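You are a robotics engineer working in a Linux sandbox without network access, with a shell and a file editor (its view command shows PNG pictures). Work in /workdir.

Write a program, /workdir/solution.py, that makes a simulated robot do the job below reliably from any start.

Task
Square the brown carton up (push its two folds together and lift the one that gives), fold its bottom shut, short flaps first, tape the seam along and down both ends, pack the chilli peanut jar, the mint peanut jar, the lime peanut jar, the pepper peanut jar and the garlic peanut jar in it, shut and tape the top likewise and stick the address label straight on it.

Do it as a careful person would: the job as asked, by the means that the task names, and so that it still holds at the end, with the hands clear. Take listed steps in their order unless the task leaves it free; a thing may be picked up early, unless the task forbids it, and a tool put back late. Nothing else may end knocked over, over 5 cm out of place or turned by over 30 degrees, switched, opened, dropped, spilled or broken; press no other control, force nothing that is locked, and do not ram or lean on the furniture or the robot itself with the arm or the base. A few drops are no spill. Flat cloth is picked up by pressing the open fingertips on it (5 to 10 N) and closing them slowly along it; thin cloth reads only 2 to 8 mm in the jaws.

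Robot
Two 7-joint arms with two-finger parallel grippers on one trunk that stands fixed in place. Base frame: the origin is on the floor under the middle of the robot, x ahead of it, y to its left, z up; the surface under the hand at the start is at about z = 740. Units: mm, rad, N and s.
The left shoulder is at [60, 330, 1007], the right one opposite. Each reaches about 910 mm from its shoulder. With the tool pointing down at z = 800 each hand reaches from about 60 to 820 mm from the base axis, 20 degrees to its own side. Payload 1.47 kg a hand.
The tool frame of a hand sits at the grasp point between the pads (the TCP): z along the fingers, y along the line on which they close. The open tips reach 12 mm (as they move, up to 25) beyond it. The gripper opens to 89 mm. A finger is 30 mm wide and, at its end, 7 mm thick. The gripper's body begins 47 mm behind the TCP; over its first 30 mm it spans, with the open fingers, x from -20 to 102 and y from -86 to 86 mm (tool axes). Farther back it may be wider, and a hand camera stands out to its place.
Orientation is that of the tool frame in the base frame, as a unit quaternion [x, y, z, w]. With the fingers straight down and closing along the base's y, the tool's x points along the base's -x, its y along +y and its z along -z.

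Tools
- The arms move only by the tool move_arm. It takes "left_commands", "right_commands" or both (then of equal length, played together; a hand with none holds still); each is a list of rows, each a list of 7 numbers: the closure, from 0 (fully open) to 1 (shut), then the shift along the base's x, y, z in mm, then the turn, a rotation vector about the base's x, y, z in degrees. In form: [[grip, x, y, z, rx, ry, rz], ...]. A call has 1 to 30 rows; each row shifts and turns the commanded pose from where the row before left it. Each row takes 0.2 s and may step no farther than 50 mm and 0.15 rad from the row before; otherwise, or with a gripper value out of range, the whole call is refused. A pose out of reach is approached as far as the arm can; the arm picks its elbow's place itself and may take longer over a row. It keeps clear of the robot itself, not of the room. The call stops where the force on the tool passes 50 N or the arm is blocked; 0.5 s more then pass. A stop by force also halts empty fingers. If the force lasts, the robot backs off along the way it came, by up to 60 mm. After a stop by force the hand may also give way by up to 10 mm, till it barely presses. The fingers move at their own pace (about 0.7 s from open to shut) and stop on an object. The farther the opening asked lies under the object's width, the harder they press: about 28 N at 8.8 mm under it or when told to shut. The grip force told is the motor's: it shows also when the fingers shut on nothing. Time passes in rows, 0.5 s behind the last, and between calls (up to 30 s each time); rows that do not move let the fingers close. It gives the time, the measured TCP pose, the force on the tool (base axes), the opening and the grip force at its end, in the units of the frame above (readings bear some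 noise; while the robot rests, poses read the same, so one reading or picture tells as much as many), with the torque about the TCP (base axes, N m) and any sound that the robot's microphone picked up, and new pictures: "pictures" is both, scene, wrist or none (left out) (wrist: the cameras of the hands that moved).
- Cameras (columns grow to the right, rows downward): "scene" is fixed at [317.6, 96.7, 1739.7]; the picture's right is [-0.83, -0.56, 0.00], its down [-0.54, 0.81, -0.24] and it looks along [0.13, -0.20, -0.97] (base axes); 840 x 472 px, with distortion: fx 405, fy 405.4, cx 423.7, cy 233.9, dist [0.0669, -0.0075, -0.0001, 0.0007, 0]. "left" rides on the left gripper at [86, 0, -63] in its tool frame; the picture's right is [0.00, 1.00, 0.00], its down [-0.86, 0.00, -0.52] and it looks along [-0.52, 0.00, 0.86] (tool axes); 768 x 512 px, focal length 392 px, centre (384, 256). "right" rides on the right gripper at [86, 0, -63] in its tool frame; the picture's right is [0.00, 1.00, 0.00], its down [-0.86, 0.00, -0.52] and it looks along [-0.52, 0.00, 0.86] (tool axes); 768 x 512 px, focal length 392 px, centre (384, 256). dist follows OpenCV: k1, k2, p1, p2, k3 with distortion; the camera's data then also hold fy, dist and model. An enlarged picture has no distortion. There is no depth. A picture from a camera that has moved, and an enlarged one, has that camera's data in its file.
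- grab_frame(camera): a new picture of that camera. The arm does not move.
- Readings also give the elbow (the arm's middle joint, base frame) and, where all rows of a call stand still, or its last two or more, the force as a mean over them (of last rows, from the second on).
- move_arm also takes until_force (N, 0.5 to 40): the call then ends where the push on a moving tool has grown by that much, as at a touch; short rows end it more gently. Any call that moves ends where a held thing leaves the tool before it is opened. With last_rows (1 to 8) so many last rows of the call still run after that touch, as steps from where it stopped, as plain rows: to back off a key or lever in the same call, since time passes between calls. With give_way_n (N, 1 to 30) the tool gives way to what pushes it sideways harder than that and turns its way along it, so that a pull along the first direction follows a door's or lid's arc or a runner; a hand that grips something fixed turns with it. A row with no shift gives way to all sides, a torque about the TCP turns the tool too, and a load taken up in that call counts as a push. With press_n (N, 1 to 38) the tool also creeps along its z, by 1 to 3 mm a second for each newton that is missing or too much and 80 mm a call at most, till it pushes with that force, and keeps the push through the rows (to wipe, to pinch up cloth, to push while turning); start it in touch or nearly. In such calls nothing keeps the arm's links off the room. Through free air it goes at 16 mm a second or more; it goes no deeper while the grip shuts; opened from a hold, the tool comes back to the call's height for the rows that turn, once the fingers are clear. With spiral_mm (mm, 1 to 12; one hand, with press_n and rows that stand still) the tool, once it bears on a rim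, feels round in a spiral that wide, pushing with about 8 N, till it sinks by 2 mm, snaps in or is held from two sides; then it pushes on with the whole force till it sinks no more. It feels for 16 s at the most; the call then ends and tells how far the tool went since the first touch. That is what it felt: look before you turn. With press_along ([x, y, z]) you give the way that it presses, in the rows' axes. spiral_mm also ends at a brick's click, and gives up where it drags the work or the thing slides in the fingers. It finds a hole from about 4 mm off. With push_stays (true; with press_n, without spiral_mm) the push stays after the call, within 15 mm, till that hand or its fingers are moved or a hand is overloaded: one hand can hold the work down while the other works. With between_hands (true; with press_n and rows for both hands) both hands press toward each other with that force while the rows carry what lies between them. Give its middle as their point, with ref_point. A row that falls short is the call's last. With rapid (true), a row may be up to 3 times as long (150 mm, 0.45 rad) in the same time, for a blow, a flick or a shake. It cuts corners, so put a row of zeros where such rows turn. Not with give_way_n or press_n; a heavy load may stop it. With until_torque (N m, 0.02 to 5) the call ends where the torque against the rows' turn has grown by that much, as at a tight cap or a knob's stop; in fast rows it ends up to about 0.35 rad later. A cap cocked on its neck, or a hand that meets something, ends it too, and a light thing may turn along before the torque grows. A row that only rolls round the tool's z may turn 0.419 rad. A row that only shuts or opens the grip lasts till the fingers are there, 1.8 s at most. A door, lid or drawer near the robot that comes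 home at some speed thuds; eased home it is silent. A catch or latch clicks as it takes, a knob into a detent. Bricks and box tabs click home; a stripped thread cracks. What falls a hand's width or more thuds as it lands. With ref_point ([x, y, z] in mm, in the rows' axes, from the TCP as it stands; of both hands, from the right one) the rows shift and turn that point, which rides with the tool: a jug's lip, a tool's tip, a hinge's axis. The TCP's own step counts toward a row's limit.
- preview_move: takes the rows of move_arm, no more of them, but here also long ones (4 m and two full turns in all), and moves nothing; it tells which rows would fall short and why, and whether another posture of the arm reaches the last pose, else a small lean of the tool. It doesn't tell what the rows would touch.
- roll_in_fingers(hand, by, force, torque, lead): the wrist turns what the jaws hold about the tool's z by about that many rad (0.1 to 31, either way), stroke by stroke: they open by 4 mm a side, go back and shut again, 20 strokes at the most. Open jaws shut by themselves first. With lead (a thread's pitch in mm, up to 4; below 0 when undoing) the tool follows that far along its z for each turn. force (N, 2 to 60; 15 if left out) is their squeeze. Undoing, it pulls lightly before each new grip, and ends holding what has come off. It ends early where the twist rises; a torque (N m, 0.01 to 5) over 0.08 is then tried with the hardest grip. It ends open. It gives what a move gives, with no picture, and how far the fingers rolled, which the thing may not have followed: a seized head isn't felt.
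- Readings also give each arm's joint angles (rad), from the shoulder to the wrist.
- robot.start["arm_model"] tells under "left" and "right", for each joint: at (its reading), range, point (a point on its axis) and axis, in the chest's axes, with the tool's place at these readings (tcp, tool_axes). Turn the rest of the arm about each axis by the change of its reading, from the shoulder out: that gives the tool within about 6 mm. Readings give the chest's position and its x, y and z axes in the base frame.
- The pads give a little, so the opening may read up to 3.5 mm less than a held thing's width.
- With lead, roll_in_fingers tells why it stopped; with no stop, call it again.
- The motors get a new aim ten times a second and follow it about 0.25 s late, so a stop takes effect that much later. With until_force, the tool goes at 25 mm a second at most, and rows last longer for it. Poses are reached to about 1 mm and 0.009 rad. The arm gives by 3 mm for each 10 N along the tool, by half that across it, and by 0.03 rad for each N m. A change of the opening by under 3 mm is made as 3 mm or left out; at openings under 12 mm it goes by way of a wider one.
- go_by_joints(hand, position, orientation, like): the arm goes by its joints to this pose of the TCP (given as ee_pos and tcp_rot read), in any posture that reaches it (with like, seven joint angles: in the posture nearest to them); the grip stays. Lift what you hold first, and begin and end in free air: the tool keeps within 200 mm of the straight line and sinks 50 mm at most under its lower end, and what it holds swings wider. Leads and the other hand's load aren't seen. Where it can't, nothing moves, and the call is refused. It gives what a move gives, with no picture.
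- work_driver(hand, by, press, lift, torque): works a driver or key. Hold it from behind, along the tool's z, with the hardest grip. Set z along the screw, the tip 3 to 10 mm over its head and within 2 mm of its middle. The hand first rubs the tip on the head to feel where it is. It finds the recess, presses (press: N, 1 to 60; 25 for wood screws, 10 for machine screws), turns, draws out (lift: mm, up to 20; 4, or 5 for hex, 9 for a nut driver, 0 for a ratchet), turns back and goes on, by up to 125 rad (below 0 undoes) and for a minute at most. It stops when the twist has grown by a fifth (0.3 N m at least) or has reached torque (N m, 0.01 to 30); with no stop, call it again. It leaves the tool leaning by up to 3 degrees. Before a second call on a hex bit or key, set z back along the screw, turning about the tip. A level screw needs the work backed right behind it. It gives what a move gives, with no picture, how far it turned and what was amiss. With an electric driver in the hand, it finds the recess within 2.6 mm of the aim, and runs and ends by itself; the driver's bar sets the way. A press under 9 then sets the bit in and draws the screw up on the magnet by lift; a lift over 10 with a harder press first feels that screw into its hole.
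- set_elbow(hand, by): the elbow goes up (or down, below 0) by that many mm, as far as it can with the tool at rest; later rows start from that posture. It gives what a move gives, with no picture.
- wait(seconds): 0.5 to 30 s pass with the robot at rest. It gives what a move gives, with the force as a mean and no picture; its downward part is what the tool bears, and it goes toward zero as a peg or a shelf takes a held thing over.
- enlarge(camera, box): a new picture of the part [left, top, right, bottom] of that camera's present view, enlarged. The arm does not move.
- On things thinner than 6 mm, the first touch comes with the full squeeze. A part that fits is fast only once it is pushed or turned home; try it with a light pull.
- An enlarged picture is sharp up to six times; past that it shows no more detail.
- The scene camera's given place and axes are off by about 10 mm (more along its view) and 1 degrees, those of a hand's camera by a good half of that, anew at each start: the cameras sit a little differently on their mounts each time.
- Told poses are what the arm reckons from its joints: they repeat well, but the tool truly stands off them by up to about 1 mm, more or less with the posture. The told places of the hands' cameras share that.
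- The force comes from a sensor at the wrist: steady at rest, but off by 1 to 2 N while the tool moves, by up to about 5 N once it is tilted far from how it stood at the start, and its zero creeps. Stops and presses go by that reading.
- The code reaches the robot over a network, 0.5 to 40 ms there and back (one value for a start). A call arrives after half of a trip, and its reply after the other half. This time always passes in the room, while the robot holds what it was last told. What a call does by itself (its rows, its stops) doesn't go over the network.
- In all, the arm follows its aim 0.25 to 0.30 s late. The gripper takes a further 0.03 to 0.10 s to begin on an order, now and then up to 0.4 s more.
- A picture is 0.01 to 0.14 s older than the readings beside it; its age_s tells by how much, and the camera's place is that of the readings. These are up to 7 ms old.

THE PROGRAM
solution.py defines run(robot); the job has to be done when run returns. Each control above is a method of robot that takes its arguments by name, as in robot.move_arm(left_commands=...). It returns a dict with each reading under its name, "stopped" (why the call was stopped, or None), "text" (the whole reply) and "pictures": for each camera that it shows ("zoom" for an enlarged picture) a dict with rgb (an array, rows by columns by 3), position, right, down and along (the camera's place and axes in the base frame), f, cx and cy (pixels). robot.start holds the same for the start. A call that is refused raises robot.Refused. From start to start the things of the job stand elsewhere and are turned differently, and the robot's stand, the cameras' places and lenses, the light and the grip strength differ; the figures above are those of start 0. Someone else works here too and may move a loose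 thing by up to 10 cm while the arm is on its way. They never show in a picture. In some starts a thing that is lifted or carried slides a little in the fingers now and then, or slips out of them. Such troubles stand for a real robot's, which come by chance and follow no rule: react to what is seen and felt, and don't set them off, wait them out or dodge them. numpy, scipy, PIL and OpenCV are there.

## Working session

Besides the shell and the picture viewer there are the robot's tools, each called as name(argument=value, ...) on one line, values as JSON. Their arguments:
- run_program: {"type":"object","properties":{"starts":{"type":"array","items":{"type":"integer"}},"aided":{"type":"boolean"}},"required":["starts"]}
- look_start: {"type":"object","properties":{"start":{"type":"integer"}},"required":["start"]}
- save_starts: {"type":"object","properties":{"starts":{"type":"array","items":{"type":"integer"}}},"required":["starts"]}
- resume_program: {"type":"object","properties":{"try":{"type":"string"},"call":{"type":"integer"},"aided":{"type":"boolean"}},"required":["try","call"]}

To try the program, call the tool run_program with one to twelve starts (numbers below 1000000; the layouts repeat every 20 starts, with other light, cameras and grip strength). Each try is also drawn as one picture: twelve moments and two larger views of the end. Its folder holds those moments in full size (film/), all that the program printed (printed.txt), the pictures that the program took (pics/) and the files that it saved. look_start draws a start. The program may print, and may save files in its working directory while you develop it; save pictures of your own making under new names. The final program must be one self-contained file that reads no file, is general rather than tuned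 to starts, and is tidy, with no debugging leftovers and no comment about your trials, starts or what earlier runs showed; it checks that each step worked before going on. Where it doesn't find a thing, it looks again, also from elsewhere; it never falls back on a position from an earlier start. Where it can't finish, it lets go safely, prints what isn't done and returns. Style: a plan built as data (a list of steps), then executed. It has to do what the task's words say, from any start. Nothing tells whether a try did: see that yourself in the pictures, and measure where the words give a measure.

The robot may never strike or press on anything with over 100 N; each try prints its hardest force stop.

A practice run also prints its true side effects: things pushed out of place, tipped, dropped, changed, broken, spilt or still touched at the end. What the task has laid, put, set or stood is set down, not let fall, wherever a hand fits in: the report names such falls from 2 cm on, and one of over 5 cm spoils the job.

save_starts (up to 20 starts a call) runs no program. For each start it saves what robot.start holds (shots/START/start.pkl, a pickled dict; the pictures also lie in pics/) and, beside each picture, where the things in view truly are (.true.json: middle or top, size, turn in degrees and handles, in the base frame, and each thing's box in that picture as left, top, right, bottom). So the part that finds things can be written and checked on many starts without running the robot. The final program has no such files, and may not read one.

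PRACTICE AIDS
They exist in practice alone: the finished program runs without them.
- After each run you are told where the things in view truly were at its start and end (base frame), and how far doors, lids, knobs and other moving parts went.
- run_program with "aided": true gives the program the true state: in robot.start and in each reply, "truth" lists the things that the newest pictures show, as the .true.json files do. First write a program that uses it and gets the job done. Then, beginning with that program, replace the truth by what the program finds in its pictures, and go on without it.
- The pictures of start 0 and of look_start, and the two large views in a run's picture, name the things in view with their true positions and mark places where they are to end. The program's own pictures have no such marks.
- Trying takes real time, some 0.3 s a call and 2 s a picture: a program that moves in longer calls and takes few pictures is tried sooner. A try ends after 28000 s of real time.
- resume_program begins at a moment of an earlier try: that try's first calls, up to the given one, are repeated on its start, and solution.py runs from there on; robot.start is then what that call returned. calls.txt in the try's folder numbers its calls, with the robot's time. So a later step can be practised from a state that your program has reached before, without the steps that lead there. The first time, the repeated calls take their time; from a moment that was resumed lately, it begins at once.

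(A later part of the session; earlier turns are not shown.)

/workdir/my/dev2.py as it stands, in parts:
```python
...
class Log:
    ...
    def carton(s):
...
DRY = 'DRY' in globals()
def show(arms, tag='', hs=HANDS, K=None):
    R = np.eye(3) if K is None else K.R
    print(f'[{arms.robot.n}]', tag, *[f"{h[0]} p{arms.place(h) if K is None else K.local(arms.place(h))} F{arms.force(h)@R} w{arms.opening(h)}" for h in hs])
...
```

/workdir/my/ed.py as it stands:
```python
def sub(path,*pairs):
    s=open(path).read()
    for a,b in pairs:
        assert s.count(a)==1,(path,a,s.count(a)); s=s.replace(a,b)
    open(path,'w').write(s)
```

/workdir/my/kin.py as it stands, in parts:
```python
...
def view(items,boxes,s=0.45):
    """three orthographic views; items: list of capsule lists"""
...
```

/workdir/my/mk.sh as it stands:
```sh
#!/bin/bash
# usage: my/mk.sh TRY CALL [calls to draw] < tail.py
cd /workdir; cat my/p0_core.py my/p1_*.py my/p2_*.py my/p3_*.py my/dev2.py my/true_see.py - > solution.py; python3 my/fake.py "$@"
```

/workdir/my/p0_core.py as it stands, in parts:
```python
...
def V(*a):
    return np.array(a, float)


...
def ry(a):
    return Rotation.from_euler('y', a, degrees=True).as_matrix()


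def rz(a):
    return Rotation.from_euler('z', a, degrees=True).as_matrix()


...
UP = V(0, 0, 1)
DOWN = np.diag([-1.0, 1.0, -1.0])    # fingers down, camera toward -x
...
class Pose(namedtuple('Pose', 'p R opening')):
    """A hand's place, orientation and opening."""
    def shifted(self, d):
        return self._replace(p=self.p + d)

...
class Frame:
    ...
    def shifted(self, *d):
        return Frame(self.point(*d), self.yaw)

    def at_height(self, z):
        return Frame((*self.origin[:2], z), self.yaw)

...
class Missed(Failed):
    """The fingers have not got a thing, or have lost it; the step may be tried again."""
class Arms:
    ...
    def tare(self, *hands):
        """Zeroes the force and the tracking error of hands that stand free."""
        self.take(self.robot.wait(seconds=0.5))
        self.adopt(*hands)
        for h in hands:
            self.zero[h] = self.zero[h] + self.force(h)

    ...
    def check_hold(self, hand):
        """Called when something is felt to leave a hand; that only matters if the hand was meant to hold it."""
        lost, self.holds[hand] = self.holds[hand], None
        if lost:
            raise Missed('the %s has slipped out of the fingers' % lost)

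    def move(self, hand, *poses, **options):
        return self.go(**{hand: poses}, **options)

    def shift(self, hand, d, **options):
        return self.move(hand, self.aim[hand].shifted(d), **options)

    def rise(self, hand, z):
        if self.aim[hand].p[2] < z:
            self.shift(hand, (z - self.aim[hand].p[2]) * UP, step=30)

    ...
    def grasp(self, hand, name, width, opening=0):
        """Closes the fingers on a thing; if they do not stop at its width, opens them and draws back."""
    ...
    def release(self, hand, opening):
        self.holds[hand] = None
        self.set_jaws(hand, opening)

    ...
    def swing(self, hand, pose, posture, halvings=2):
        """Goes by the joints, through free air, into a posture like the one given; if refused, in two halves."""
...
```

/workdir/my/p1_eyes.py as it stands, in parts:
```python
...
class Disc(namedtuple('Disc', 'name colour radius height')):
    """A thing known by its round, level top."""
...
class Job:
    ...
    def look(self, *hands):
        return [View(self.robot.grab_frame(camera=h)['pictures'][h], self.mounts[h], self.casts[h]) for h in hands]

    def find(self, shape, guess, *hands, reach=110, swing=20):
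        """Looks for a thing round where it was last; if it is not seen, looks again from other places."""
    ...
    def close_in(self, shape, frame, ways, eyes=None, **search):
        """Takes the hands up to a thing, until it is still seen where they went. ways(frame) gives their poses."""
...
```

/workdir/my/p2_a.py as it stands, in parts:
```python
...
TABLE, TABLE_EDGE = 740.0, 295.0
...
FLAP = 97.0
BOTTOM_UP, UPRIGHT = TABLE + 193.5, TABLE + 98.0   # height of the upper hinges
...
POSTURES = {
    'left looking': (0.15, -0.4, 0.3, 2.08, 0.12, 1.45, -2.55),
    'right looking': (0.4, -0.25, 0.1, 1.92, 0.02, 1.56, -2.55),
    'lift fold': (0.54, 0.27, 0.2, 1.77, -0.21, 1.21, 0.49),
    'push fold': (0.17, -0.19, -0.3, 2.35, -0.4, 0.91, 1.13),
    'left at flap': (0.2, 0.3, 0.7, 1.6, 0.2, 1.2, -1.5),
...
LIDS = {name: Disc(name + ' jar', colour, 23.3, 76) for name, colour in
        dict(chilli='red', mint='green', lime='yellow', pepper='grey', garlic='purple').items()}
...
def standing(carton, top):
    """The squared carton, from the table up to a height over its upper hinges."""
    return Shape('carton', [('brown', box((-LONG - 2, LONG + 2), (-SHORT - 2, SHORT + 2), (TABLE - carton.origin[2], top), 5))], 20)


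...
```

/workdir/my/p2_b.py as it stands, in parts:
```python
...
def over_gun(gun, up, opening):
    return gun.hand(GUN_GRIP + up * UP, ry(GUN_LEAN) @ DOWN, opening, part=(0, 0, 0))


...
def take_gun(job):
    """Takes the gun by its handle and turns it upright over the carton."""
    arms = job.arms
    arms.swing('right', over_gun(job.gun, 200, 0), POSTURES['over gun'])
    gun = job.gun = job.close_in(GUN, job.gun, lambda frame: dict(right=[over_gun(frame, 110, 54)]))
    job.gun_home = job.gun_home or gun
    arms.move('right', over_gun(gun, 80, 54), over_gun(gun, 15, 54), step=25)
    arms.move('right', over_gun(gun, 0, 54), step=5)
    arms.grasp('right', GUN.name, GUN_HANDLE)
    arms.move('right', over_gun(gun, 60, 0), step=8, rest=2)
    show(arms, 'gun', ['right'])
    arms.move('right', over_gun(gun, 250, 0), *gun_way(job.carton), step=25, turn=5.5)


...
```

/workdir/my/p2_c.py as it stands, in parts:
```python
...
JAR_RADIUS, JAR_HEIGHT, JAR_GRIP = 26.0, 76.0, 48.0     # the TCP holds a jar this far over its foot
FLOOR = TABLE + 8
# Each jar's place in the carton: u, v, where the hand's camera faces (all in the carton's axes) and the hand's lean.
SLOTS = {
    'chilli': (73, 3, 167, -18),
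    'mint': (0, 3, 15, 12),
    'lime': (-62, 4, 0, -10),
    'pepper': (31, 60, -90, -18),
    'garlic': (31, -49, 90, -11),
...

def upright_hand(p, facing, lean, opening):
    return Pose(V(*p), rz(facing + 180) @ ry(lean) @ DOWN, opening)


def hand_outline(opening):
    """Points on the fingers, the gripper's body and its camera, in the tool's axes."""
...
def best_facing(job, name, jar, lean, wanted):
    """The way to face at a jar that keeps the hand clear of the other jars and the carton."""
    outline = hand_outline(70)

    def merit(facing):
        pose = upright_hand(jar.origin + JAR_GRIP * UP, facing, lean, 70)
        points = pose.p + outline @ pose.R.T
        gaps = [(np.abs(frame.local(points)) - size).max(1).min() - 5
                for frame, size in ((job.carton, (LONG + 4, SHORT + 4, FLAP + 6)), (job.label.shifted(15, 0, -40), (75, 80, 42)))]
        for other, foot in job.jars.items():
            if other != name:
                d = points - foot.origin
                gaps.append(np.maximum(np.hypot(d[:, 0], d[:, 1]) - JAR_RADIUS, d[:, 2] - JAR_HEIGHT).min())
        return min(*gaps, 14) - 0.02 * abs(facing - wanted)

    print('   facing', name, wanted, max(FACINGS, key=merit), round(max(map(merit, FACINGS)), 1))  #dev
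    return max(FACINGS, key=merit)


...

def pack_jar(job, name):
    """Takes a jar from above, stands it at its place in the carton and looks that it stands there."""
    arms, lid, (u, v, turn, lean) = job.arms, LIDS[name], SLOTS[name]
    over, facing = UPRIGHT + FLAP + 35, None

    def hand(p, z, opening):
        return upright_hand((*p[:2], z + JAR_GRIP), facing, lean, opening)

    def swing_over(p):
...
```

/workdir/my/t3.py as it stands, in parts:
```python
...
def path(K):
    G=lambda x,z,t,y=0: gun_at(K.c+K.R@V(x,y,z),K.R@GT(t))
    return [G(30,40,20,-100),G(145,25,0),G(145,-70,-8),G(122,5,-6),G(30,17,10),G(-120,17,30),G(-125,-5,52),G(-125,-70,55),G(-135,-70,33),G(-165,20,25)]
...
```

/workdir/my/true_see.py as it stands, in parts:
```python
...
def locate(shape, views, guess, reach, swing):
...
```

View /workdir/my/a.png

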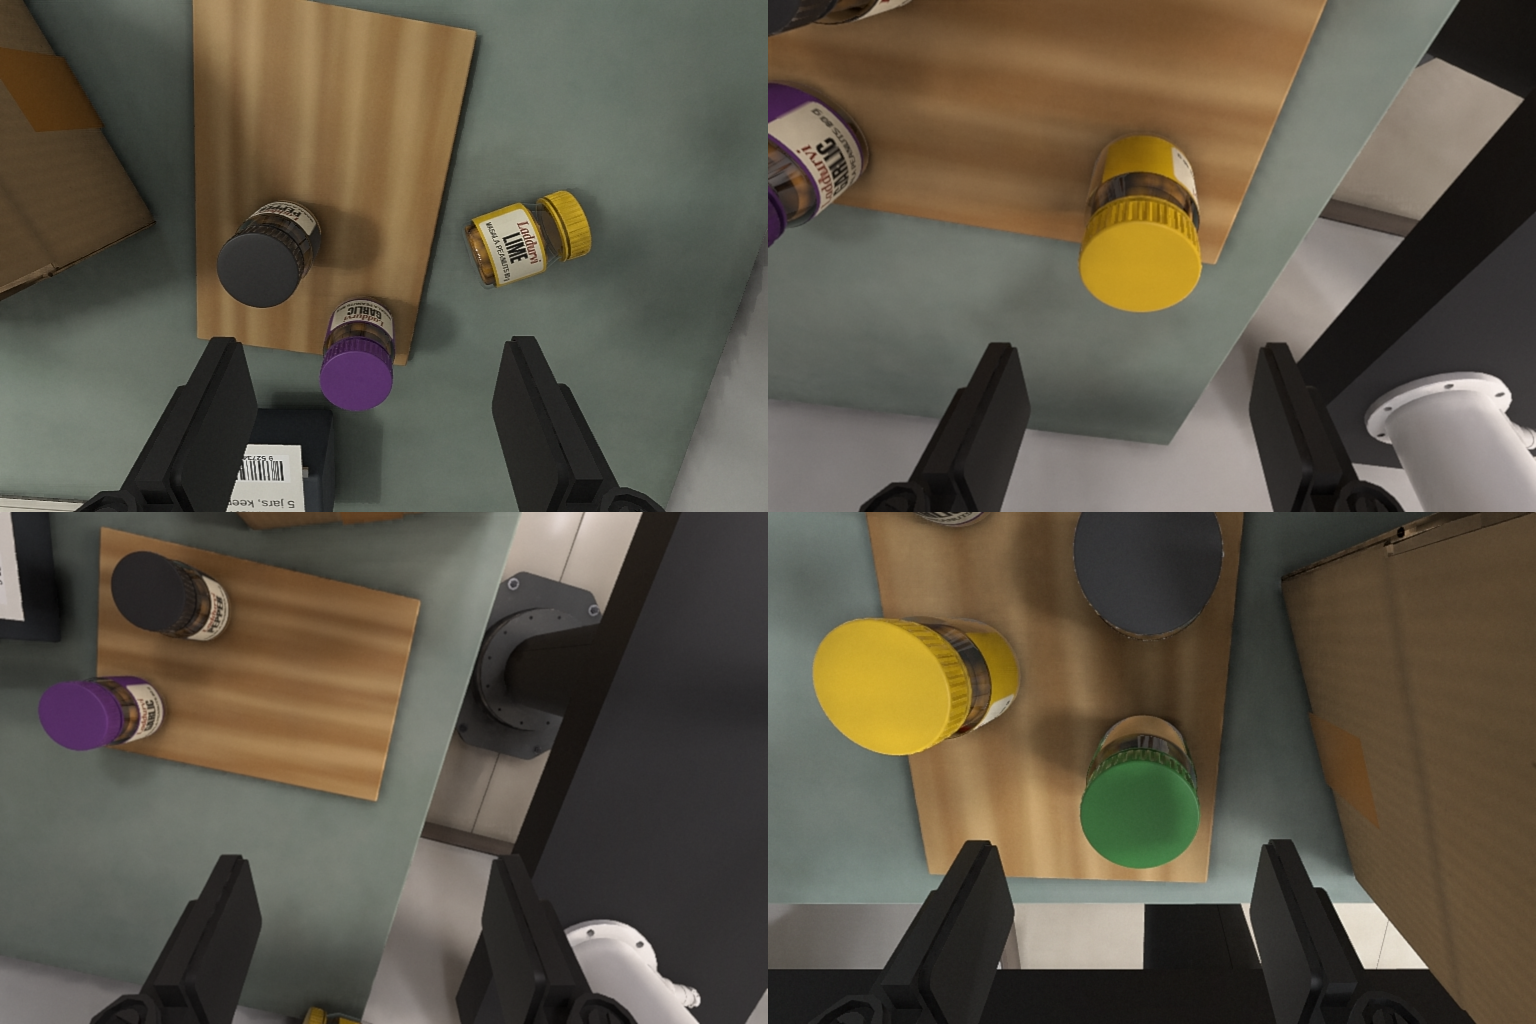

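```bash
cd /workdir; python3 - <<'E'
import sys; sys.path.insert(0,'my')
from ed import sub
s=open('my/p2_c.py').read()
a=s.index('def pack_jar')
s=s[:a]+'''def jars_moved(job):
    """Notes where the jars stand that are in view. Returns whether one of them is not where it was."""
    views, before = job.look('left'), dict(job.jars)
    for name, foot in before.items():
        seen, fit = LIDS[name].locate(views, foot, 110, 0)
        if fit > Disc.least_fit:
            job.jars[name] = seen
    return any(np.linalg.norm(job.jars[name].origin - foot.origin) > 7 for name, foot in before.items())


def swing_over(arms, foot, facing, lean):
    """Takes the left hand over a place, high enough to carry a jar over the flaps."""
    arms.rise('left', OVER_FLAPS + JAR_GRIP)
    arms.swing('left', at_jar((*foot[:2], OVER_FLAPS), facing, lean), POSTURES['over jars'] + np.radians(facing) * np.eye(7)[6])


def take_jar(job, name):
    """Takes a jar from above, with the lean that it needs in the carton."""
    arms, lid, (_, _, turn, lean), facing = job.arms, LIDS[name], SLOTS[name], None

    def above(jar):
        nonlocal facing
        facing = best_facing(job, name, jar, lean, job.carton.yaw + turn)
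        swing_over(arms, jar.origin, facing, lean)
        return dict(left=[at_jar(jar.origin + 90 * UP, facing, lean, JAR_OPEN)])

    for _ in range(3):
        job.jars[name] = job.close_in(lid, job.jars[name], above, swing=0)
        if not jars_moved(job):
            break
    foot = job.jars[name].origin
    if arms.move('left', *[at_jar(foot + z * UP, facing, lean, JAR_OPEN) for z in (60, 0)], step=5, rest=1, until_force=5):
        arms.shift('left', 60 * UP, step=15)
        raise Missed('something is in the way of the fingers')
    arms.grasp('left', lid.name, 2 * JAR_RADIUS, JAR_HELD)
    arms.shift('left', 20 * UP, step=8)
    show(arms, 'lifted', ['left'])


def pack_jar(job, name):
    """Stands a jar at its place in the carton, and looks that it stands there."""
    arms, lid, (u, v, turn, lean) = job.arms, LIDS[name], SLOTS[name]

    def slot():
        return job.carton.at_height(FLOOR).shifted(u, v, 0)

    def hand(z, opening=JAR_HELD):
        return at_jar(slot().at_height(z).origin, job.carton.yaw + turn, lean, opening)

    take_jar(job, name)
    swing_over(arms, slot().origin, job.carton.yaw + turn, lean)
    seen, fit = standing(job.carton, FLAP).locate(job.look('left'), job.carton, 110, 20)
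    if fit > 0.7 and np.linalg.norm(seen.origin - job.carton.origin) > 12:
        job.carton = seen
    arms.move('left', hand(OVER_FLAPS), hand(FLOOR + 30), step=15, rest=1)
    arms.tare('left')
    if not arms.move('left', hand(FLOOR - 8), step=3, until_force=3) and not DRY:
        arms.check_hold('left')
    show(arms, 'touch', ['left'])
    arms.release('left', 60)
    arms.move('left', hand(FLOOR + 60, 60), step=10)
    arms.move('left', hand(OVER_FLAPS, 60), step=25, rest=1)
    job.find(lid, slot(), 'left', reach=24, swing=0)
    del job.jars[name]
'''
open('my/p2_c.py','w').write(s)
sub('my/p2_c.py',
('''FLOOR = TABLE + 8
''','''JAR_OPEN, JAR_HELD = 70.0, 48.0     # openings; fingers that shut no farther do not flick a jar that slips
FLOOR, OVER_FLAPS = TABLE + 8, UPRIGHT + FLAP + 35
'''),
('''def upright_hand(p, facing, lean, opening):
    return Pose(V(*p), rz(facing + 180) @ ry(lean) @ DOWN, opening)
''','''def at_jar(foot, facing, lean, opening=JAR_HELD):
    """The pose that has the fingers round an upright jar."""
    return Pose(V(*foot) + JAR_GRIP * UP, rz(facing + 180) @ ry(lean) @ DOWN, opening)
'''),
('outline = hand_outline(70)','outline = hand_outline(JAR_OPEN)'),
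('upright_hand(jar.origin + JAR_GRIP * UP, facing, lean, 70)','at_jar(jar.origin, facing, lean)'))
sub('my/p2_b.py',("over_gun(gun, 60, 0), step=8, rest=2)\n    show(arms, 'gun'","over_gun(gun, 60, 0), step=8)\n    show(arms, 'gun'"))
E
my/mk.sh 0 0 </dev/null | grep -v "link 8" | cut -c1-200
```

```text
call 1 swing left: wall 14
call 32: pair -12.0 links (7, 8) row 11
call 34: pair -11.0 links (7, 8) row 0
call 35: pair -4.0 links (7, 8) row 0
call 36: pair 17.0 links (8, 8) row 0
call 80: pair 6.0 links (8, 8) row 8
call 81: pair 23.0 links (8, 8) row 0
call 148 swing left: sink 2
call 149 swing right: gun 8; line 10; sink -154
call 178 swing left: line -5
call 179 swing right: sink 17
call 283 swing left: pair 17
call 302: pair 6.0 links (8, 8) row 8
call 303: pair 23.0 links (8, 8) row 0
call 356: right self 11.65 row 11
call 357: right self 7.63 row 4
call 358: right self 8.96 row 0
call 371 swing left: sink -12
dry ok 418 calls 688 s {'left': array([-0. , -0. ,  0.4,  2.6, -0.9, -0.4,  2.2]), 'right': array([ 0.2, -0. ,  0.1,  2. , -0. ,  1.2,  1. ])}
```

run_program(starts=[33,16,46,50,30,41,42,43,45,9,11,14], aided=true)

```text
start 33: the program ran to its end; ended at 835 s after 442 calls; force stops 0; side effects: none; picture: runs/073_start33/film.png
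truly, at the start (base frame, mm): brown carton middle [463.0, -138.0, 742.0], turned -101.0 degrees; chilli peanut jar middle [377.0, 159.0, 788.0], turned -96.0 degrees; brown carton inside top [419.0, -130.0, 838.0], turned -101.0 degrees; mint peanut jar middle [428.0, 70.0, 788.0], turned -87.0 degrees; lime peanut jar middle [469.0, 164.0, 788.0], turned -78.0 degrees; pepper peanut jar middle [520.0, 75.0, 788.0], turned -96.0 degrees; garlic peanut jar middle [561.0, 169.0, 788.0], turned -87.0 degrees; address label middle [669.0, 78.0, 815.0], turned -81.0 degrees; brown carton left wall middle [466.0, -119.0, 749.0], turned to 2.0 degrees (shut 90.0, open 0.0); brown carton left bottom flap middle [373.0, -101.0, 749.0], turned to 0.0 degrees (shut 90.0, open 0.0); brown carton front bottom flap middle [366.0, -120.0, 742.0], turned to 0.0 degrees (shut 90.0, open 0.0); brown carton left top flap middle [560.0, -136.0, 749.0], turned to 0.0 degrees (shut 90.0, open 0.0); brown carton front top flap middle [560.0, -157.0, 742.0], turned to 0.0 degrees (shut 90.0, open 0.0); brown carton back wall middle [427.0, -325.0, 752.0], turned to 178.0 degrees (shut 90.0, open 0.0); brown carton back bottom flap middle [330.0, -306.0, 752.0], turned to 0.0 degrees (shut 90.0, open 0.0); jar board middle [471.0, 118.0, 745.0], turned -87.0 degrees
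truly, at the end (base frame, mm): brown carton middle [444.0, -224.0, 792.0], turned 136.0 degrees; address label middle [474.0, -182.0, 845.0], turned -134.0 degrees; brown carton front top flap middle [478.0, -189.0, 843.0], turned to 90.1 degrees (shut 90.0, open 0.0); brown carton left top flap middle [558.0, -200.0, 839.0], turned to 89.9 degrees (shut 90.0, open 0.0); brown carton back top flap middle [540.0, -114.0, 843.0], turned to 90.1 degrees (shut 90.0, open 0.0); brown carton right top flap middle [460.0, -103.0, 839.0], turned to 89.9 degrees (shut 90.0, open 0.0); brown carton right wall middle [424.0, -71.0, 792.0], turned to 88.0 degrees (shut 90.0, open 0.0); brown carton left wall middle [593.0, -232.0, 792.0], turned to 88.0 degrees (shut 90.0, open 0.0); brown carton back wall middle [573.0, -79.0, 792.0], turned to 92.0 degrees (shut 90.0, open 0.0); jar board middle [471.0, 118.0, 745.0], turned -87.0 degrees; label feeder middle [695.0, 82.0, 777.0], turned -81.0 degrees; leaflet middle [829.0, -256.0, 873.0], turned -98.0 degrees; red tape gun middle [463.0, -522.0, 769.0], turned -1.0 degrees
truly, parts that move: brown carton left wall turns from 90 (shut) to 0 (open) degrees: 2 at the start, 2 to 128.3 on the way, 88 at the end; brown carton left bottom flap turns from 90 (shut) to 0 (open) degrees: 0 at the start, 0 to 90 on the way, 89.8 at the end; brown carton front bottom flap turns from 90 (shut) to 0 (open) degrees: 0 at the start, -4 to 90.3 on the way, 90 at the end; brown carton left top flap turns from 90 (shut) to 0 (open) degrees: 0 at the start, -0.3 to 90.8 on the way, 89.9 at the end; brown carton front top flap turns from 90 (shut) to 0 (open) degrees: 0 at the start, -0.4 to 90.3 on the way, 90.1 at the end; brown carton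 back wall turns from 90 (shut) to 0 (open) degrees: 178 at the start, 51.7 to 178 on the way, 92 at the end; brown carton back bottom flap turns from 90 (shut) to 0 (open) degrees: 0 at the start, -4.1 to 90.3 on the way, 90 at the end; brown carton back top flap turns from 90 (shut) to 0 (open) degrees: 0 at the start, 0 to 90.3 on the way, 90.1 at the end

start 16: the program ran to its end; ended at 664 s after 360 calls; force stops 0; side effects: none; picture: runs/073_start16/film.png
truly, at the start (base frame, mm): brown carton middle [475.0, -125.0, 742.0], turned -90.0 degrees; chilli peanut jar middle [373.0, 166.0, 788.0], turned -99.0 degrees; brown carton inside top [430.0, -125.0, 838.0], turned -90.0 degrees; mint peanut jar middle [419.0, 74.0, 788.0], turned -90.0 degrees; lime peanut jar middle [465.0, 166.0, 788.0], turned -81.0 degrees; pepper peanut jar middle [511.0, 74.0, 788.0], turned -99.0 degrees; garlic peanut jar middle [557.0, 166.0, 788.0], turned -90.0 degrees; address label middle [669.0, 85.0, 815.0], turned -90.0 degrees; brown carton left bottom flap middle [380.0, -105.0, 749.0], turned to 0.0 degrees (shut 90.0, open 0.0); brown carton front bottom flap middle [376.0, -125.0, 742.0], turned to 0.0 degrees (shut 90.0, open 0.0); brown carton left wall middle [475.0, -105.0, 749.0], turned to 2.0 degrees (shut 90.0, open 0.0); jar board middle [465.0, 120.0, 745.0], turned -90.0 degrees; brown carton left top flap middle [570.0, -105.0, 749.0], turned to 0.0 degrees (shut 90.0, open 0.0); brown carton front top flap middle [574.0, -125.0, 742.0], turned to 0.0 degrees (shut 90.0, open 0.0); brown carton back bottom flap middle [376.0, -315.0, 752.0], turned to 0.0 degrees (shut 90.0, open 0.0); brown carton back wall middle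 [475.0, -315.0, 752.0], turned to 178.0 degrees (shut 90.0, open 0.0)
truly, at the end (base frame, mm): brown carton middle [448.0, -220.0, 792.0], turned 138.0 degrees; mint peanut jar middle [509.0, -145.0, 783.0], turned -101.0 degrees; pepper peanut jar middle [573.0, -122.0, 785.0], turned 20.0 degrees; address label middle [669.0, 85.0, 815.0], turned -90.0 degrees; brown carton right top flap middle [462.0, -99.0, 840.0], turned to 89.0 degrees (shut 90.0, open 0.0); brown carton back top flap middle [548.0, -102.0, 872.0], turned to 53.1 degrees (shut 90.0, open 0.0); brown carton right wall middle [425.0, -68.0, 792.0], turned to 88.0 degrees (shut 90.0, open 0.0); brown carton front top flap middle [474.0, -192.0, 872.0], turned to 53.0 degrees (shut 90.0, open 0.0); red tape gun middle [509.0, -536.0, 769.0], turned -1.0 degrees; jar board middle [465.0, 120.0, 745.0], turned -90.0 degrees; brown carton left top flap middle [561.0, -194.0, 840.0], turned to 89.0 degrees (shut 90.0, open 0.0); label feeder middle [695.0, 85.0, 777.0], turned -90.0 degrees
truly, parts that move: brown carton left bottom flap turns from 90 (shut) to 0 (open) degrees: 0 at the start, 0 to 90 on the way, 89.8 at the end; brown carton front bottom flap turns from 90 (shut) to 0 (open) degrees: 0 at the start, -6.9 to 90.2 on the way, 90 at the end; brown carton left wall turns from 90 (shut) to 0 (open) degrees: 2 at the start, 2 to 128.3 on the way, 88 at the end; brown carton left top flap turns from 90 (shut) to 0 (open) degrees: 0 at the start, -0.4 to 91.3 on the way, 89 at the end; brown carton front top flap turns from 90 (shut) to 0 (open) degrees: 0 at the start, -0.7 to 90.3 on the way, 53 at the end; brown carton back bottom flap turns from 90 (shut) to 0 (open) degrees: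 0 at the start, -6.2 to 90.3 on the way, 90 at the end; brown carton back wall turns from 90 (shut) to 0 (open) degrees: 178 at the start, 51.7 to 178 on the way, 92 at the end; brown carton back top flap turns from 90 (shut) to 0 (open) degrees: 0 at the start, 0 to 90.2 on the way, 53.1 at the end

start 46: the program ran to its end; ended at 807 s after 429 calls; force stops 0; side effects: none; picture: runs/073_start46/film.png
truly, at the start (base frame, mm): brown carton middle [448.0, -125.0, 742.0], turned -79.0 degrees; chilli peanut jar middle [353.0, 171.0, 788.0], turned -101.0 degrees; brown carton inside top [404.0, -133.0, 838.0], turned -79.0 degrees; mint peanut jar middle [395.0, 77.0, 788.0], turned -92.0 degrees; lime peanut jar middle [445.0, 168.0, 788.0], turned -83.0 degrees; pepper peanut jar middle [487.0, 74.0, 788.0], turned -101.0 degrees; garlic peanut jar middle [537.0, 164.0, 788.0], turned -92.0 degrees; address label middle [691.0, 98.0, 815.0], turned -87.0 degrees; brown carton left bottom flap middle [351.0, -123.0, 749.0], turned to 0.0 degrees (shut 90.0, open 0.0); brown carton left wall middle [444.0, -105.0, 749.0], turned to 2.0 degrees (shut 90.0, open 0.0); brown carton front bottom flap middle [351.0, -144.0, 742.0], turned to 0.0 degrees (shut 90.0, open 0.0); jar board middle [443.0, 122.0, 745.0], turned -92.0 degrees; brown carton left top flap middle [538.0, -88.0, 749.0], turned to 0.0 degrees (shut 90.0, open 0.0); brown carton front top flap middle [545.0, -107.0, 742.0], turned to 0.0 degrees (shut 90.0, open 0.0); brown carton back bottom flap middle [386.0, -330.0, 752.0], turned to 0.0 degrees (shut 90.0, open 0.0); brown carton back wall middle [484.0, -312.0, 752.0], turned to 178.0 degrees (shut 90.0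, open 0.0)
truly, at the end (base frame, mm): brown carton middle [447.0, -223.0, 792.0], turned 137.0 degrees; address label middle [479.0, -183.0, 845.0], turned -132.0 degrees; brown carton front top flap middle [479.0, -188.0, 843.0], turned to 90.2 degrees (shut 90.0, open 0.0); brown carton left top flap middle [560.0, -197.0, 839.0], turned to 89.9 degrees (shut 90.0, open 0.0); brown carton back top flap middle [541.0, -112.0, 843.0], turned to 90.2 degrees (shut 90.0, open 0.0); brown carton right top flap middle [461.0, -102.0, 839.0], turned to 89.9 degrees (shut 90.0, open 0.0); brown carton right wall middle [424.0, -70.0, 792.0], turned to 88.1 degrees (shut 90.0, open 0.0); brown carton left wall middle [596.0, -229.0, 792.0], turned to 88.1 degrees (shut 90.0, open 0.0); brown carton back wall middle [573.0, -76.0, 792.0], turned to 91.9 degrees (shut 90.0, open 0.0); jar board middle [443.0, 122.0, 745.0], turned -92.0 degrees; label feeder middle [717.0, 99.0, 777.0], turned -87.0 degrees; leaflet middle [841.0, -190.0, 873.0], turned -90.0 degrees; red tape gun middle [480.0, -524.0, 769.0], turned 14.0 degrees
truly, parts that move: brown carton left bottom flap turns from 90 (shut) to 0 (open) degrees: 0 at the start, -0.4 to 90 on the way, 89.8 at the end; brown carton left wall turns from 90 (shut) to 0 (open) degrees: 2 at the start, 2 to 127.9 on the way, 88.1 at the end; brown carton front bottom flap turns from 90 (shut) to 0 (open) degrees: 0 at the start, -5.2 to 90.3 on the way, 90 at the end; brown carton left top flap turns from 90 (shut) to 0 (open) degrees: 0 at the start, -0.3 to 91.4 on the way, 89.9 at the end; brown carton front top flap turns from 90 (shut) to 0 (open) degrees: 0 at the start, -0.2 to 90.3 on the way, 90.2 at the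 end; brown carton back bottom flap turns from 90 (shut) to 0 (open) degrees: 0 at the start, -4.6 to 90.3 on the way, 90 at the end; brown carton back wall turns from 90 (shut) to 0 (open) degrees: 178 at the start, 52.1 to 178 on the way, 91.9 at the end; brown carton back top flap turns from 90 (shut) to 0 (open) degrees: 0 at the start, 0 to 90.3 on the way, 90.2 at the end

start 50: the program ran to its end; ended at 803 s after 430 calls; force stops 0; side effects: none; picture: runs/073_start50/film.png
truly, at the start (base frame, mm): brown carton middle [477.0, -149.0, 742.0], turned -65.0 degrees; chilli peanut jar middle [372.0, 175.0, 788.0], turned -103.0 degrees; brown carton inside top [436.0, -168.0, 838.0], turned -65.0 degrees; mint peanut jar middle [411.0, 80.0, 788.0], turned -94.0 degrees; lime peanut jar middle [464.0, 168.0, 788.0], turned -85.0 degrees; pepper peanut jar middle [503.0, 73.0, 788.0], turned -103.0 degrees; garlic peanut jar middle [556.0, 161.0, 788.0], turned -94.0 degrees; address label middle [694.0, 107.0, 815.0], turned -114.0 degrees; jar board middle [460.0, 122.0, 745.0], turned -94.0 degrees; brown carton left bottom flap middle [382.0, -170.0, 749.0], turned to 0.0 degrees (shut 90.0, open 0.0); brown carton front bottom flap middle [387.0, -190.0, 742.0], turned to 0.0 degrees (shut 90.0, open 0.0); brown carton left wall middle [468.0, -131.0, 749.0], turned to 2.0 degrees (shut 90.0, open 0.0); brown carton left top flap middle [555.0, -91.0, 749.0], turned to 0.0 degrees (shut 90.0, open 0.0); brown carton front top flap middle [567.0, -108.0, 742.0], turned to 0.0 degrees (shut 90.0, open 0.0); brown carton back bottom flap middle [467.0, -363.0, 752.0], turned to 0.0 degrees (shut 90.0, open 0.0); label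 feeder middle [718.0, 97.0, 777.0], turned -114.0 degrees
truly, at the end (base frame, mm): brown carton middle [445.0, -221.0, 792.0], turned 136.0 degrees; address label middle [480.0, -181.0, 845.0], turned -134.0 degrees; brown carton front top flap middle [479.0, -186.0, 843.0], turned to 90.2 degrees (shut 90.0, open 0.0); brown carton left top flap middle [559.0, -198.0, 839.0], turned to 89.9 degrees (shut 90.0, open 0.0); brown carton back top flap middle [542.0, -112.0, 843.0], turned to 90.2 degrees (shut 90.0, open 0.0); brown carton right top flap middle [462.0, -100.0, 839.0], turned to 89.9 degrees (shut 90.0, open 0.0); brown carton right wall middle [426.0, -68.0, 792.0], turned to 88.0 degrees (shut 90.0, open 0.0); brown carton left wall middle [594.0, -231.0, 792.0], turned to 88.0 degrees (shut 90.0, open 0.0); brown carton back wall middle [575.0, -78.0, 792.0], turned to 92.0 degrees (shut 90.0, open 0.0); jar board middle [460.0, 122.0, 745.0], turned -94.0 degrees; label feeder middle [718.0, 97.0, 777.0], turned -114.0 degrees; leaflet middle [831.0, -231.0, 873.0], turned -85.0 degrees; red tape gun middle [495.0, -547.0, 769.0], turned -7.0 degrees
truly, parts that move: brown carton left bottom flap turns from 90 (shut) to 0 (open) degrees: 0 at the start, -0.1 to 90 on the way, 89.8 at the end; brown carton front bottom flap turns from 90 (shut) to 0 (open) degrees: 0 at the start, -7.4 to 90.3 on the way, 90 at the end; brown carton left wall turns from 90 (shut) to 0 (open) degrees: 2 at the start, 2 to 128.1 on the way, 88 at the end; brown carton left top flap turns from 90 (shut) to 0 (open) degrees: 0 at the start, -0.3 to 90.2 on the way, 89.9 at the end; brown carton front top flap turns from 90 (shut) to 0 (open) degrees: 0 at the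 start, 0 to 90.3 on the way, 90.2 at the end; brown carton back bottom flap turns from 90 (shut) to 0 (open) degrees: 0 at the start, -7.2 to 90.3 on the way, 90 at the end; brown carton back wall turns from 90 (shut) to 0 (open) degrees: 178 at the start, 51.9 to 178 on the way, 92 at the end; brown carton back top flap turns from 90 (shut) to 0 (open) degrees: 0 at the start, 0 to 90.3 on the way, 90.2 at the end

start 30: the program ran to its end; ended at 792 s after 424 calls; force stops 0; side effects: none; picture: runs/073_start30/film.png
truly, at the start (base frame, mm): brown carton middle [477.0, -149.0, 742.0], turned -65.0 degrees; chilli peanut jar middle [372.0, 175.0, 788.0], turned -103.0 degrees; brown carton inside top [436.0, -168.0, 838.0], turned -65.0 degrees; mint peanut jar middle [411.0, 80.0, 788.0], turned -94.0 degrees; lime peanut jar middle [464.0, 168.0, 788.0], turned -85.0 degrees; pepper peanut jar middle [503.0, 73.0, 788.0], turned -103.0 degrees; garlic peanut jar middle [556.0, 161.0, 788.0], turned -94.0 degrees; address label middle [694.0, 107.0, 815.0], turned -114.0 degrees; brown carton left wall middle [468.0, -131.0, 749.0], turned to 2.0 degrees (shut 90.0, open 0.0); brown carton left bottom flap middle [382.0, -170.0, 749.0], turned to 0.0 degrees (shut 90.0, open 0.0); brown carton front bottom flap middle [387.0, -190.0, 742.0], turned to 0.0 degrees (shut 90.0, open 0.0); brown carton left top flap middle [555.0, -91.0, 749.0], turned to 0.0 degrees (shut 90.0, open 0.0); brown carton front top flap middle [567.0, -108.0, 742.0], turned to 0.0 degrees (shut 90.0, open 0.0); jar board middle [460.0, 122.0, 745.0], turned -94.0 degrees; brown carton back wall middle [556.0, -322.0, 752.0], turned to 178.0 degrees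 (shut 90.0, open 0.0); brown carton back bottom flap middle [467.0, -363.0, 752.0], turned to 0.0 degrees (shut 90.0, open 0.0)
truly, at the end (base frame, mm): brown carton middle [447.0, -222.0, 792.0], turned 137.0 degrees; address label middle [482.0, -182.0, 845.0], turned -134.0 degrees; brown carton front top flap middle [480.0, -186.0, 843.0], turned to 90.1 degrees (shut 90.0, open 0.0); brown carton left top flap middle [560.0, -197.0, 839.0], turned to 89.9 degrees (shut 90.0, open 0.0); brown carton back top flap middle [542.0, -111.0, 843.0], turned to 90.2 degrees (shut 90.0, open 0.0); brown carton right top flap middle [462.0, -101.0, 839.0], turned to 89.9 degrees (shut 90.0, open 0.0); brown carton right wall middle [425.0, -69.0, 792.0], turned to 88.1 degrees (shut 90.0, open 0.0); brown carton left wall middle [596.0, -229.0, 792.0], turned to 88.1 degrees (shut 90.0, open 0.0); brown carton back wall middle [575.0, -76.0, 792.0], turned to 91.9 degrees (shut 90.0, open 0.0); jar board middle [460.0, 122.0, 745.0], turned -94.0 degrees; label feeder middle [718.0, 97.0, 777.0], turned -114.0 degrees; leaflet middle [831.0, -231.0, 873.0], turned -85.0 degrees; red tape gun middle [494.0, -550.0, 769.0], turned -7.0 degrees
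truly, parts that move: brown carton left wall turns from 90 (shut) to 0 (open) degrees: 2 at the start, 2 to 128 on the way, 88.1 at the end; brown carton left bottom flap turns from 90 (shut) to 0 (open) degrees: 0 at the start, 0 to 90 on the way, 89.8 at the end; brown carton front bottom flap turns from 90 (shut) to 0 (open) degrees: 0 at the start, -5 to 90.3 on the way, 90 at the end; brown carton left top flap turns from 90 (shut) to 0 (open) degrees: 0 at the start, -0.3 to 91.2 on the way, 89.9 at the end; brown carton front top flap turns from 90 (shut) to 0 (open) degrees: 0 at the start, -0.1 to 90.3 on the way, 90.1 at the end; brown carton back wall turns from 90 (shut) to 0 (open) degrees: 178 at the start, 52 to 178 on the way, 91.9 at the end; brown carton back bottom flap turns from 90 (shut) to 0 (open) degrees: 0 at the start, -4.7 to 90.3 on the way, 90 at the end; brown carton back top flap turns from 90 (shut) to 0 (open) degrees: 0 at the start, 0 to 90.3 on the way, 90.2 at the end

start 41: the program ran to its end; ended at 110 s after 60 calls; force stops 0; side effects: jar board was pushed out of place; picture: runs/073_start41/film.png
truly, at the start (base frame, mm): brown carton middle [506.0, -117.0, 742.0], turned -86.0 degrees; chilli peanut jar middle [387.0, 189.0, 788.0], turned -108.0 degrees; brown carton inside top [462.0, -119.0, 838.0], turned -86.0 degrees; mint peanut jar middle [418.0, 91.0, 788.0], turned -99.0 degrees; lime peanut jar middle [478.0, 175.0, 788.0], turned -90.0 degrees; pepper peanut jar middle [509.0, 77.0, 788.0], turned -108.0 degrees; garlic peanut jar middle [569.0, 161.0, 788.0], turned -99.0 degrees; address label middle [690.0, 71.0, 815.0], turned -91.0 degrees; brown carton left bottom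 flap middle [410.0, -103.0, 749.0], turned to 0.0 degrees (shut 90.0, open 0.0); brown carton front bottom flap middle [408.0, -123.0, 742.0], turned to 0.0 degrees (shut 90.0, open 0.0); brown carton left wall middle [505.0, -97.0, 749.0], turned to 2.0 degrees (shut 90.0, open 0.0); jar board middle [471.0, 129.0, 745.0], turned -99.0 degrees; brown carton left top flap middle [600.0, -90.0, 749.0], turned to 0.0 degrees (shut 90.0, open 0.0); brown carton back bottom flap middle [420.0, -312.0, 752.0], turned to 0.0 degrees (shut 90.0, open 0.0); brown carton back wall middle [519.0, -306.0, 752.0], turned to 178.0 degrees (shut 90.0, open 0.0); brown carton front top flap middle [605.0, -110.0, 742.0], turned to 0.0 degrees (shut 90.0, open 0.0)
truly, at the end (base frame, mm): chilli peanut jar middle [376.0, 272.0, 788.0], turned -98.0 degrees; brown carton inside top [466.0, 23.0, 839.0], turned -89.0 degrees; mint peanut jar middle [423.0, 181.0, 788.0], turned -90.0 degrees; lime peanut jar middle [468.0, 273.0, 788.0], turned -81.0 degrees; pepper peanut jar middle [517.0, 187.0, 788.0], turned -98.0 degrees; garlic peanut jar middle [560.0, 274.0, 788.0], turned -90.0 degrees; address label middle [690.0, 71.0, 815.0], turned -91.0 degrees; brown carton back wall middle [513.0, -167.0, 752.0], turned to 178.0 degrees (shut 90.0, open 0.0); brown carton left wall middle [511.0, 43.0, 749.0], turned to 2.0 degrees (shut 90.0, open 0.0); brown carton right wall middle [513.0, -187.0, 745.0], turned to 2.0 degrees (shut 90.0, open 0.0); brown carton back bottom flap middle [414.0, -168.0, 752.0], turned to 0.1 degrees (shut 90.0, open 0.0); brown carton back top flap middle [612.0, -166.0, 752.0], turned to 0.1 degrees (shut 90.0, open 0.0); brown carton front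 bottom flap middle [412.0, 22.0, 742.0], turned to -0.0 degrees (shut 90.0, open 0.0); brown carton left bottom flap middle [416.0, 42.0, 749.0], turned to 0.1 degrees (shut 90.0, open 0.0); brown carton right bottom flap middle [418.0, -188.0, 745.0], turned to -0.0 degrees (shut 90.0, open 0.0); brown carton front top flap middle [610.0, 24.0, 742.0], turned to -0.0 degrees (shut 90.0, open 0.0)
truly, parts that move: brown carton left bottom flap turns from 90 (shut) to 0 (open) degrees: 0 at the start, 0 to 0.1 on the way, 0.1 at the end; brown carton front bottom flap turns from 90 (shut) to 0 (open) degrees: 0 at the start, 0 to 0 on the way, -0 at the end; brown carton left wall turns from 90 (shut) to 0 (open) degrees: 2 at the start, 2 to 2 on the way, 2 at the end; brown carton left top flap turns from 90 (shut) to 0 (open) degrees: 0 at the start, 0 to 0.3 on the way, 0.3 at the end; brown carton back bottom flap turns from 90 (shut) to 0 (open) degrees: 0 at the start, 0 to 0.1 on the way, 0.1 at the end; brown carton back wall turns from 90 (shut) to 0 (open) degrees: 178 at the start, 178 to 178 on the way, 178 at the end; brown carton front top flap turns from 90 (shut) to 0 (open) degrees: 0 at the start, 0 to 0 on the way, -0 at the end; brown carton back top flap turns from 90 (shut) to 0 (open) degrees: 0 at the start, 0 to 0.1 on the way, 0.1 at the end

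start 42: the program ran to its end; ended at 505 s after 272 calls; force stops 0; side effects: none; picture: runs/073_start42/film.png
truly, at the start (base frame, mm): brown carton middle [467.0, -127.0, 742.0], turned -84.0 degrees; chilli peanut jar middle [382.0, 171.0, 788.0], turned -105.0 degrees; brown carton inside top [422.0, -132.0, 838.0], turned -84.0 degrees; mint peanut jar middle [418.0, 74.0, 788.0], turned -96.0 degrees; lime peanut jar middle [473.0, 161.0, 788.0], turned -87.0 degrees; pepper peanut jar middle [509.0, 65.0, 788.0], turned -105.0 degrees; garlic peanut jar middle [565.0, 151.0, 788.0], turned -96.0 degrees; address label middle [697.0, 82.0, 815.0], turned -84.0 degrees; jar board middle [468.0, 115.0, 745.0], turned -96.0 degrees; brown carton left bottom flap middle [370.0, -118.0, 749.0], turned to 0.0 degrees (shut 90.0, open 0.0); brown carton front bottom flap middle [368.0, -138.0, 742.0], turned to 0.0 degrees (shut 90.0, open 0.0); brown carton left wall middle [464.0, -107.0, 749.0], turned to 2.0 degrees (shut 90.0, open 0.0); brown carton back bottom flap middle [389.0, -327.0, 752.0], turned to 0.0 degrees (shut 90.0, open 0.0); brown carton left top flap middle [559.0, -97.0, 749.0], turned to 0.0 degrees (shut 90.0, open 0.0); brown carton front top flap middle [565.0, -117.0, 742.0], turned to 0.0 degrees (shut 90.0, open 0.0); label feeder middle [723.0, 85.0, 777.0], turned -84.0 degrees
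truly, at the end (base frame, mm): brown carton middle [342.0, -174.0, 792.0], turned 108.0 degrees; chilli peanut jar middle [459.0, -210.0, 785.0], turned -115.0 degrees; brown carton inside top [434.0, -144.0, 748.0], turned 108.0 degrees; mint peanut jar middle [436.0, -139.0, 785.0], turned -138.0 degrees; lime peanut jar middle [417.0, -80.0, 785.0], turned 21.0 degrees; pepper peanut jar middle [568.0, 73.0, 776.0], turned -82.0 degrees; garlic peanut jar middle [565.0, 151.0, 788.0], turned -96.0 degrees; address label middle [697.0, 82.0, 815.0], turned -84.0 degrees; brown carton left top flap middle [470.0, -251.0, 887.0], turned to -0.0 degrees (shut 90.0, open 0.0); brown carton back top flap middle [523.0, -107.0, 891.0], turned to 1.2 degrees (shut 90.0, open 0.0); brown carton right top flap middle [396.0, -30.0, 887.0], turned to -0.0 degrees (shut 90.0, open 0.0); brown carton front top flap middle [343.0, -174.0, 891.0], turned to 1.2 degrees (shut 90.0, open 0.0); brown carton back wall middle [524.0, -107.0, 792.0], turned to 92.0 degrees (shut 90.0, open 0.0); brown carton left wall middle [470.0, -251.0, 792.0], turned to 88.0 degrees (shut 90.0, open 0.0); label feeder middle [723.0, 85.0, 777.0], turned -84.0 degrees; brown carton right wall middle [396.0, -30.0, 792.0], turned to 88.0 degrees (shut 90.0, open 0.0)
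truly, parts that move: brown carton left bottom flap turns from 90 (shut) to 0 (open) degrees: 0 at the start, -0.1 to 90 on the way, 89.8 at the end; brown carton front bottom flap turns from 90 (shut) to 0 (open) degrees: 0 at the start, -8.2 to 90.3 on the way, 90.1 at the end; brown carton left wall turns from 90 (shut) to 0 (open) degrees: 2 at the start, 2 to 128.2 on the way, 88 at the end; brown carton back bottom flap turns from 90 (shut) to 0 (open) degrees: 0 at the start, -7.8 to 90.3 on the way, 90.1 at the end; brown carton left top flap turns from 90 (shut) to 0 (open) degrees: 0 at the start, -0.1 to 0.1 on the way, -0 at the end; brown carton front top flap turns from 90 (shut) to 0 (open) degrees: 0 at the start, -0.8 to 1.3 on the way, 1.2 at the end; brown carton back wall turns from 90 (shut) to 0 (open) degrees: 178 at the start, 51.8 to 178 on the way, 92 at the end; brown carton back top flap turns from 90 (shut) to 0 (open) degrees: 0 at the start, 0 to 3.3 on the way, 1.2 at the end

start 43: the program ran to its end; ended at 802 s after 427 calls; force stops 0; side effects: none; picture: runs/073_start43/film.png
truly, at the start (base frame, mm): brown carton middle [448.0, -146.0, 742.0], turned -100.0 degrees; chilli peanut jar middle [373.0, 166.0, 788.0], turned -99.0 degrees; brown carton inside top [404.0, -138.0, 838.0], turned -100.0 degrees; mint peanut jar middle [419.0, 74.0, 788.0], turned -90.0 degrees; lime peanut jar middle [465.0, 166.0, 788.0], turned -81.0 degrees; pepper peanut jar middle [511.0, 74.0, 788.0], turned -99.0 degrees; garlic peanut jar middle [557.0, 166.0, 788.0], turned -90.0 degrees; address label middle [683.0, 87.0, 815.0], turned -87.0 degrees; brown carton left bottom flap middle [358.0, -110.0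, 749.0], turned to 0.0 degrees (shut 90.0, open 0.0); brown carton front bottom flap middle [351.0, -129.0, 742.0], turned to 0.0 degrees (shut 90.0, open 0.0); brown carton left wall middle [452.0, -127.0, 749.0], turned to 2.0 degrees (shut 90.0, open 0.0); jar board middle [465.0, 120.0, 745.0], turned -90.0 degrees; brown carton left top flap middle [545.0, -144.0, 749.0], turned to 0.0 degrees (shut 90.0, open 0.0); brown carton front top flap middle [545.0, -164.0, 742.0], turned to 0.0 degrees (shut 90.0, open 0.0); brown carton back bottom flap middle [317.0, -315.0, 752.0], turned to 0.0 degrees (shut 90.0, open 0.0); brown carton back wall middle [414.0, -333.0, 752.0], turned to 178.0 degrees (shut 90.0, open 0.0)
truly, at the end (base frame, mm): brown carton middle [443.0, -224.0, 792.0], turned 136.0 degrees; address label middle [478.0, -186.0, 845.0], turned -134.0 degrees; brown carton front top flap middle [476.0, -189.0, 843.0], turned to 90.1 degrees (shut 90.0, open 0.0); brown carton left top flap middle [556.0, -201.0, 839.0], turned to 89.9 degrees (shut 90.0, open 0.0); brown carton back top flap middle [539.0, -115.0, 843.0], turned to 90.1 degrees (shut 90.0, open 0.0); brown carton right top flap middle [460.0, -103.0, 839.0], turned to 89.9 degrees (shut 90.0, open 0.0); brown carton right wall middle [424.0, -71.0, 792.0], turned to 88.0 degrees (shut 90.0, open 0.0); brown carton left wall middle [592.0, -233.0, 792.0], turned to 88.0 degrees (shut 90.0, open 0.0); brown carton back wall middle [573.0, -80.0, 792.0], turned to 92.0 degrees (shut 90.0, open 0.0); jar board middle [465.0, 120.0, 745.0], turned -90.0 degrees; label feeder middle [709.0, 89.0, 777.0], turned -87.0 degrees; leaflet middle [833.0, -225.0, 873.0], turned -88.0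 degrees; red tape gun middle [500.0, -543.0, 769.0], turned -14.0 degrees
truly, parts that move: brown carton left bottom flap turns from 90 (shut) to 0 (open) degrees: 0 at the start, -0.2 to 90 on the way, 89.8 at the end; brown carton front bottom flap turns from 90 (shut) to 0 (open) degrees: 0 at the start, -5.7 to 90.3 on the way, 90 at the end; brown carton left wall turns from 90 (shut) to 0 (open) degrees: 2 at the start, 2 to 128.5 on the way, 88 at the end; brown carton left top flap turns from 90 (shut) to 0 (open) degrees: 0 at the start, -0.3 to 90.9 on the way, 89.9 at the end; brown carton front top flap turns from 90 (shut) to 0 (open) degrees: 0 at the start, -1 to 90.3 on the way, 90.1 at the end; brown carton back bottom flap turns from 90 (shut) to 0 (open) degrees: 0 at the start, -5 to 90.3 on the way, 90 at the end; brown carton back wall turns from 90 (shut) to 0 (open) degrees: 178 at the start, 51.5 to 178 on the way, 92 at the end; brown carton back top flap turns from 90 (shut) to 0 (open) degrees: 0 at the start, 0 to 90.3 on the way, 90.1 at the end

start 45: the program ran to its end; ended at 794 s after 418 calls; force stops 0; side effects: none; picture: runs/073_start45/film.png
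truly, at the start (base frame, mm): brown carton middle [506.0, -149.0, 742.0], turned -85.0 degrees; chilli peanut jar middle [363.0, 168.0, 788.0], turned -98.0 degrees; brown carton inside top [462.0, -153.0, 838.0], turned -85.0 degrees; mint peanut jar middle [411.0, 77.0, 788.0], turned -89.0 degrees; lime peanut jar middle [455.0, 171.0, 788.0], turned -80.0 degrees; pepper peanut jar middle [503.0, 80.0, 788.0], turned -98.0 degrees; garlic peanut jar middle [547.0, 173.0, 788.0], turned -89.0 degrees; address label middle [696.0, 90.0, 815.0], turned -98.0 degrees; brown carton left bottom flap middle [410.0, -137.0, 749.0], turned to 0.0 degrees (shut 90.0, open 0.0); brown carton front bottom flap middle [408.0, -158.0, 742.0], turned to 0.0 degrees (shut 90.0, open 0.0); brown carton left wall middle [505.0, -129.0, 749.0], turned to 2.0 degrees (shut 90.0, open 0.0); jar board middle [456.0, 125.0, 745.0], turned -89.0 degrees; brown carton back bottom flap middle [424.0, -347.0, 752.0], turned to 0.0 degrees (shut 90.0, open 0.0); brown carton left top flap middle [599.0, -121.0, 749.0], turned to 0.0 degrees (shut 90.0, open 0.0); brown carton front top flap middle [605.0, -141.0, 742.0], turned to 0.0 degrees (shut 90.0, open 0.0); brown carton back wall middle [522.0, -339.0, 752.0], turned to 178.0 degrees (shut 90.0, open 0.0)
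truly, at the end (base frame, mm): brown carton middle [445.0, -221.0, 792.0], turned 136.0 degrees; address label middle [477.0, -181.0, 845.0], turned -134.0 degrees; brown carton front top flap middle [478.0, -186.0, 843.0], turned to 90.2 degrees (shut 90.0, open 0.0); brown carton left top flap middle [558.0, -197.0, 839.0], turned to 89.9 degrees (shut 90.0, open 0.0); brown carton back top flap middle [541.0, -111.0, 843.0], turned to 90.2 degrees (shut 90.0, open 0.0); brown carton right top flap middle [461.0, -100.0, 839.0], turned to 89.9 degrees (shut 90.0, open 0.0); brown carton right wall middle [425.0, -68.0, 792.0], turned to 88.0 degrees (shut 90.0, open 0.0); brown carton left wall middle [594.0, -229.0, 792.0], turned to 88.0 degrees (shut 90.0, open 0.0); brown carton back wall middle [574.0, -76.0, 792.0], turned to 92.0 degrees (shut 90.0, open 0.0); jar board middle [456.0, 125.0, 745.0], turned -89.0 degrees; label feeder middle [722.0, 86.0, 777.0], turned -98.0 degrees; leaflet middle [826.0, -260.0, 873.0], turned -101.0 degrees; red tape gun middle [472.0, -528.0, 769.0], turned 4.0 degrees
truly, parts that move: brown carton left bottom flap turns from 90 (shut) to 0 (open) degrees: 0 at the start, -0.3 to 90 on the way, 89.8 at the end; brown carton front bottom flap turns from 90 (shut) to 0 (open) degrees: 0 at the start, -7.3 to 90.3 on the way, 90 at the end; brown carton left wall turns from 90 (shut) to 0 (open) degrees: 2 at the start, 2 to 128 on the way, 88 at the end; brown carton back bottom flap turns from 90 (shut) to 0 (open) degrees: 0 at the start, -7.2 to 90.3 on the way, 90 at the end; brown carton left top flap turns from 90 (shut) to 0 (open) degrees: 0 at the start, -0.2 to 90.9 on the way, 89.9 at the end; brown carton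 front top flap turns from 90 (shut) to 0 (open) degrees: 0 at the start, -0.4 to 90.3 on the way, 90.2 at the end; brown carton back wall turns from 90 (shut) to 0 (open) degrees: 178 at the start, 52 to 178 on the way, 92 at the end; brown carton back top flap turns from 90 (shut) to 0 (open) degrees: 0 at the start, 0 to 90.3 on the way, 90.2 at the end

start 9: the program ran to its end; ended at 810 s after 435 calls; force stops 0; side effects: none; picture: runs/073_start9/film.png
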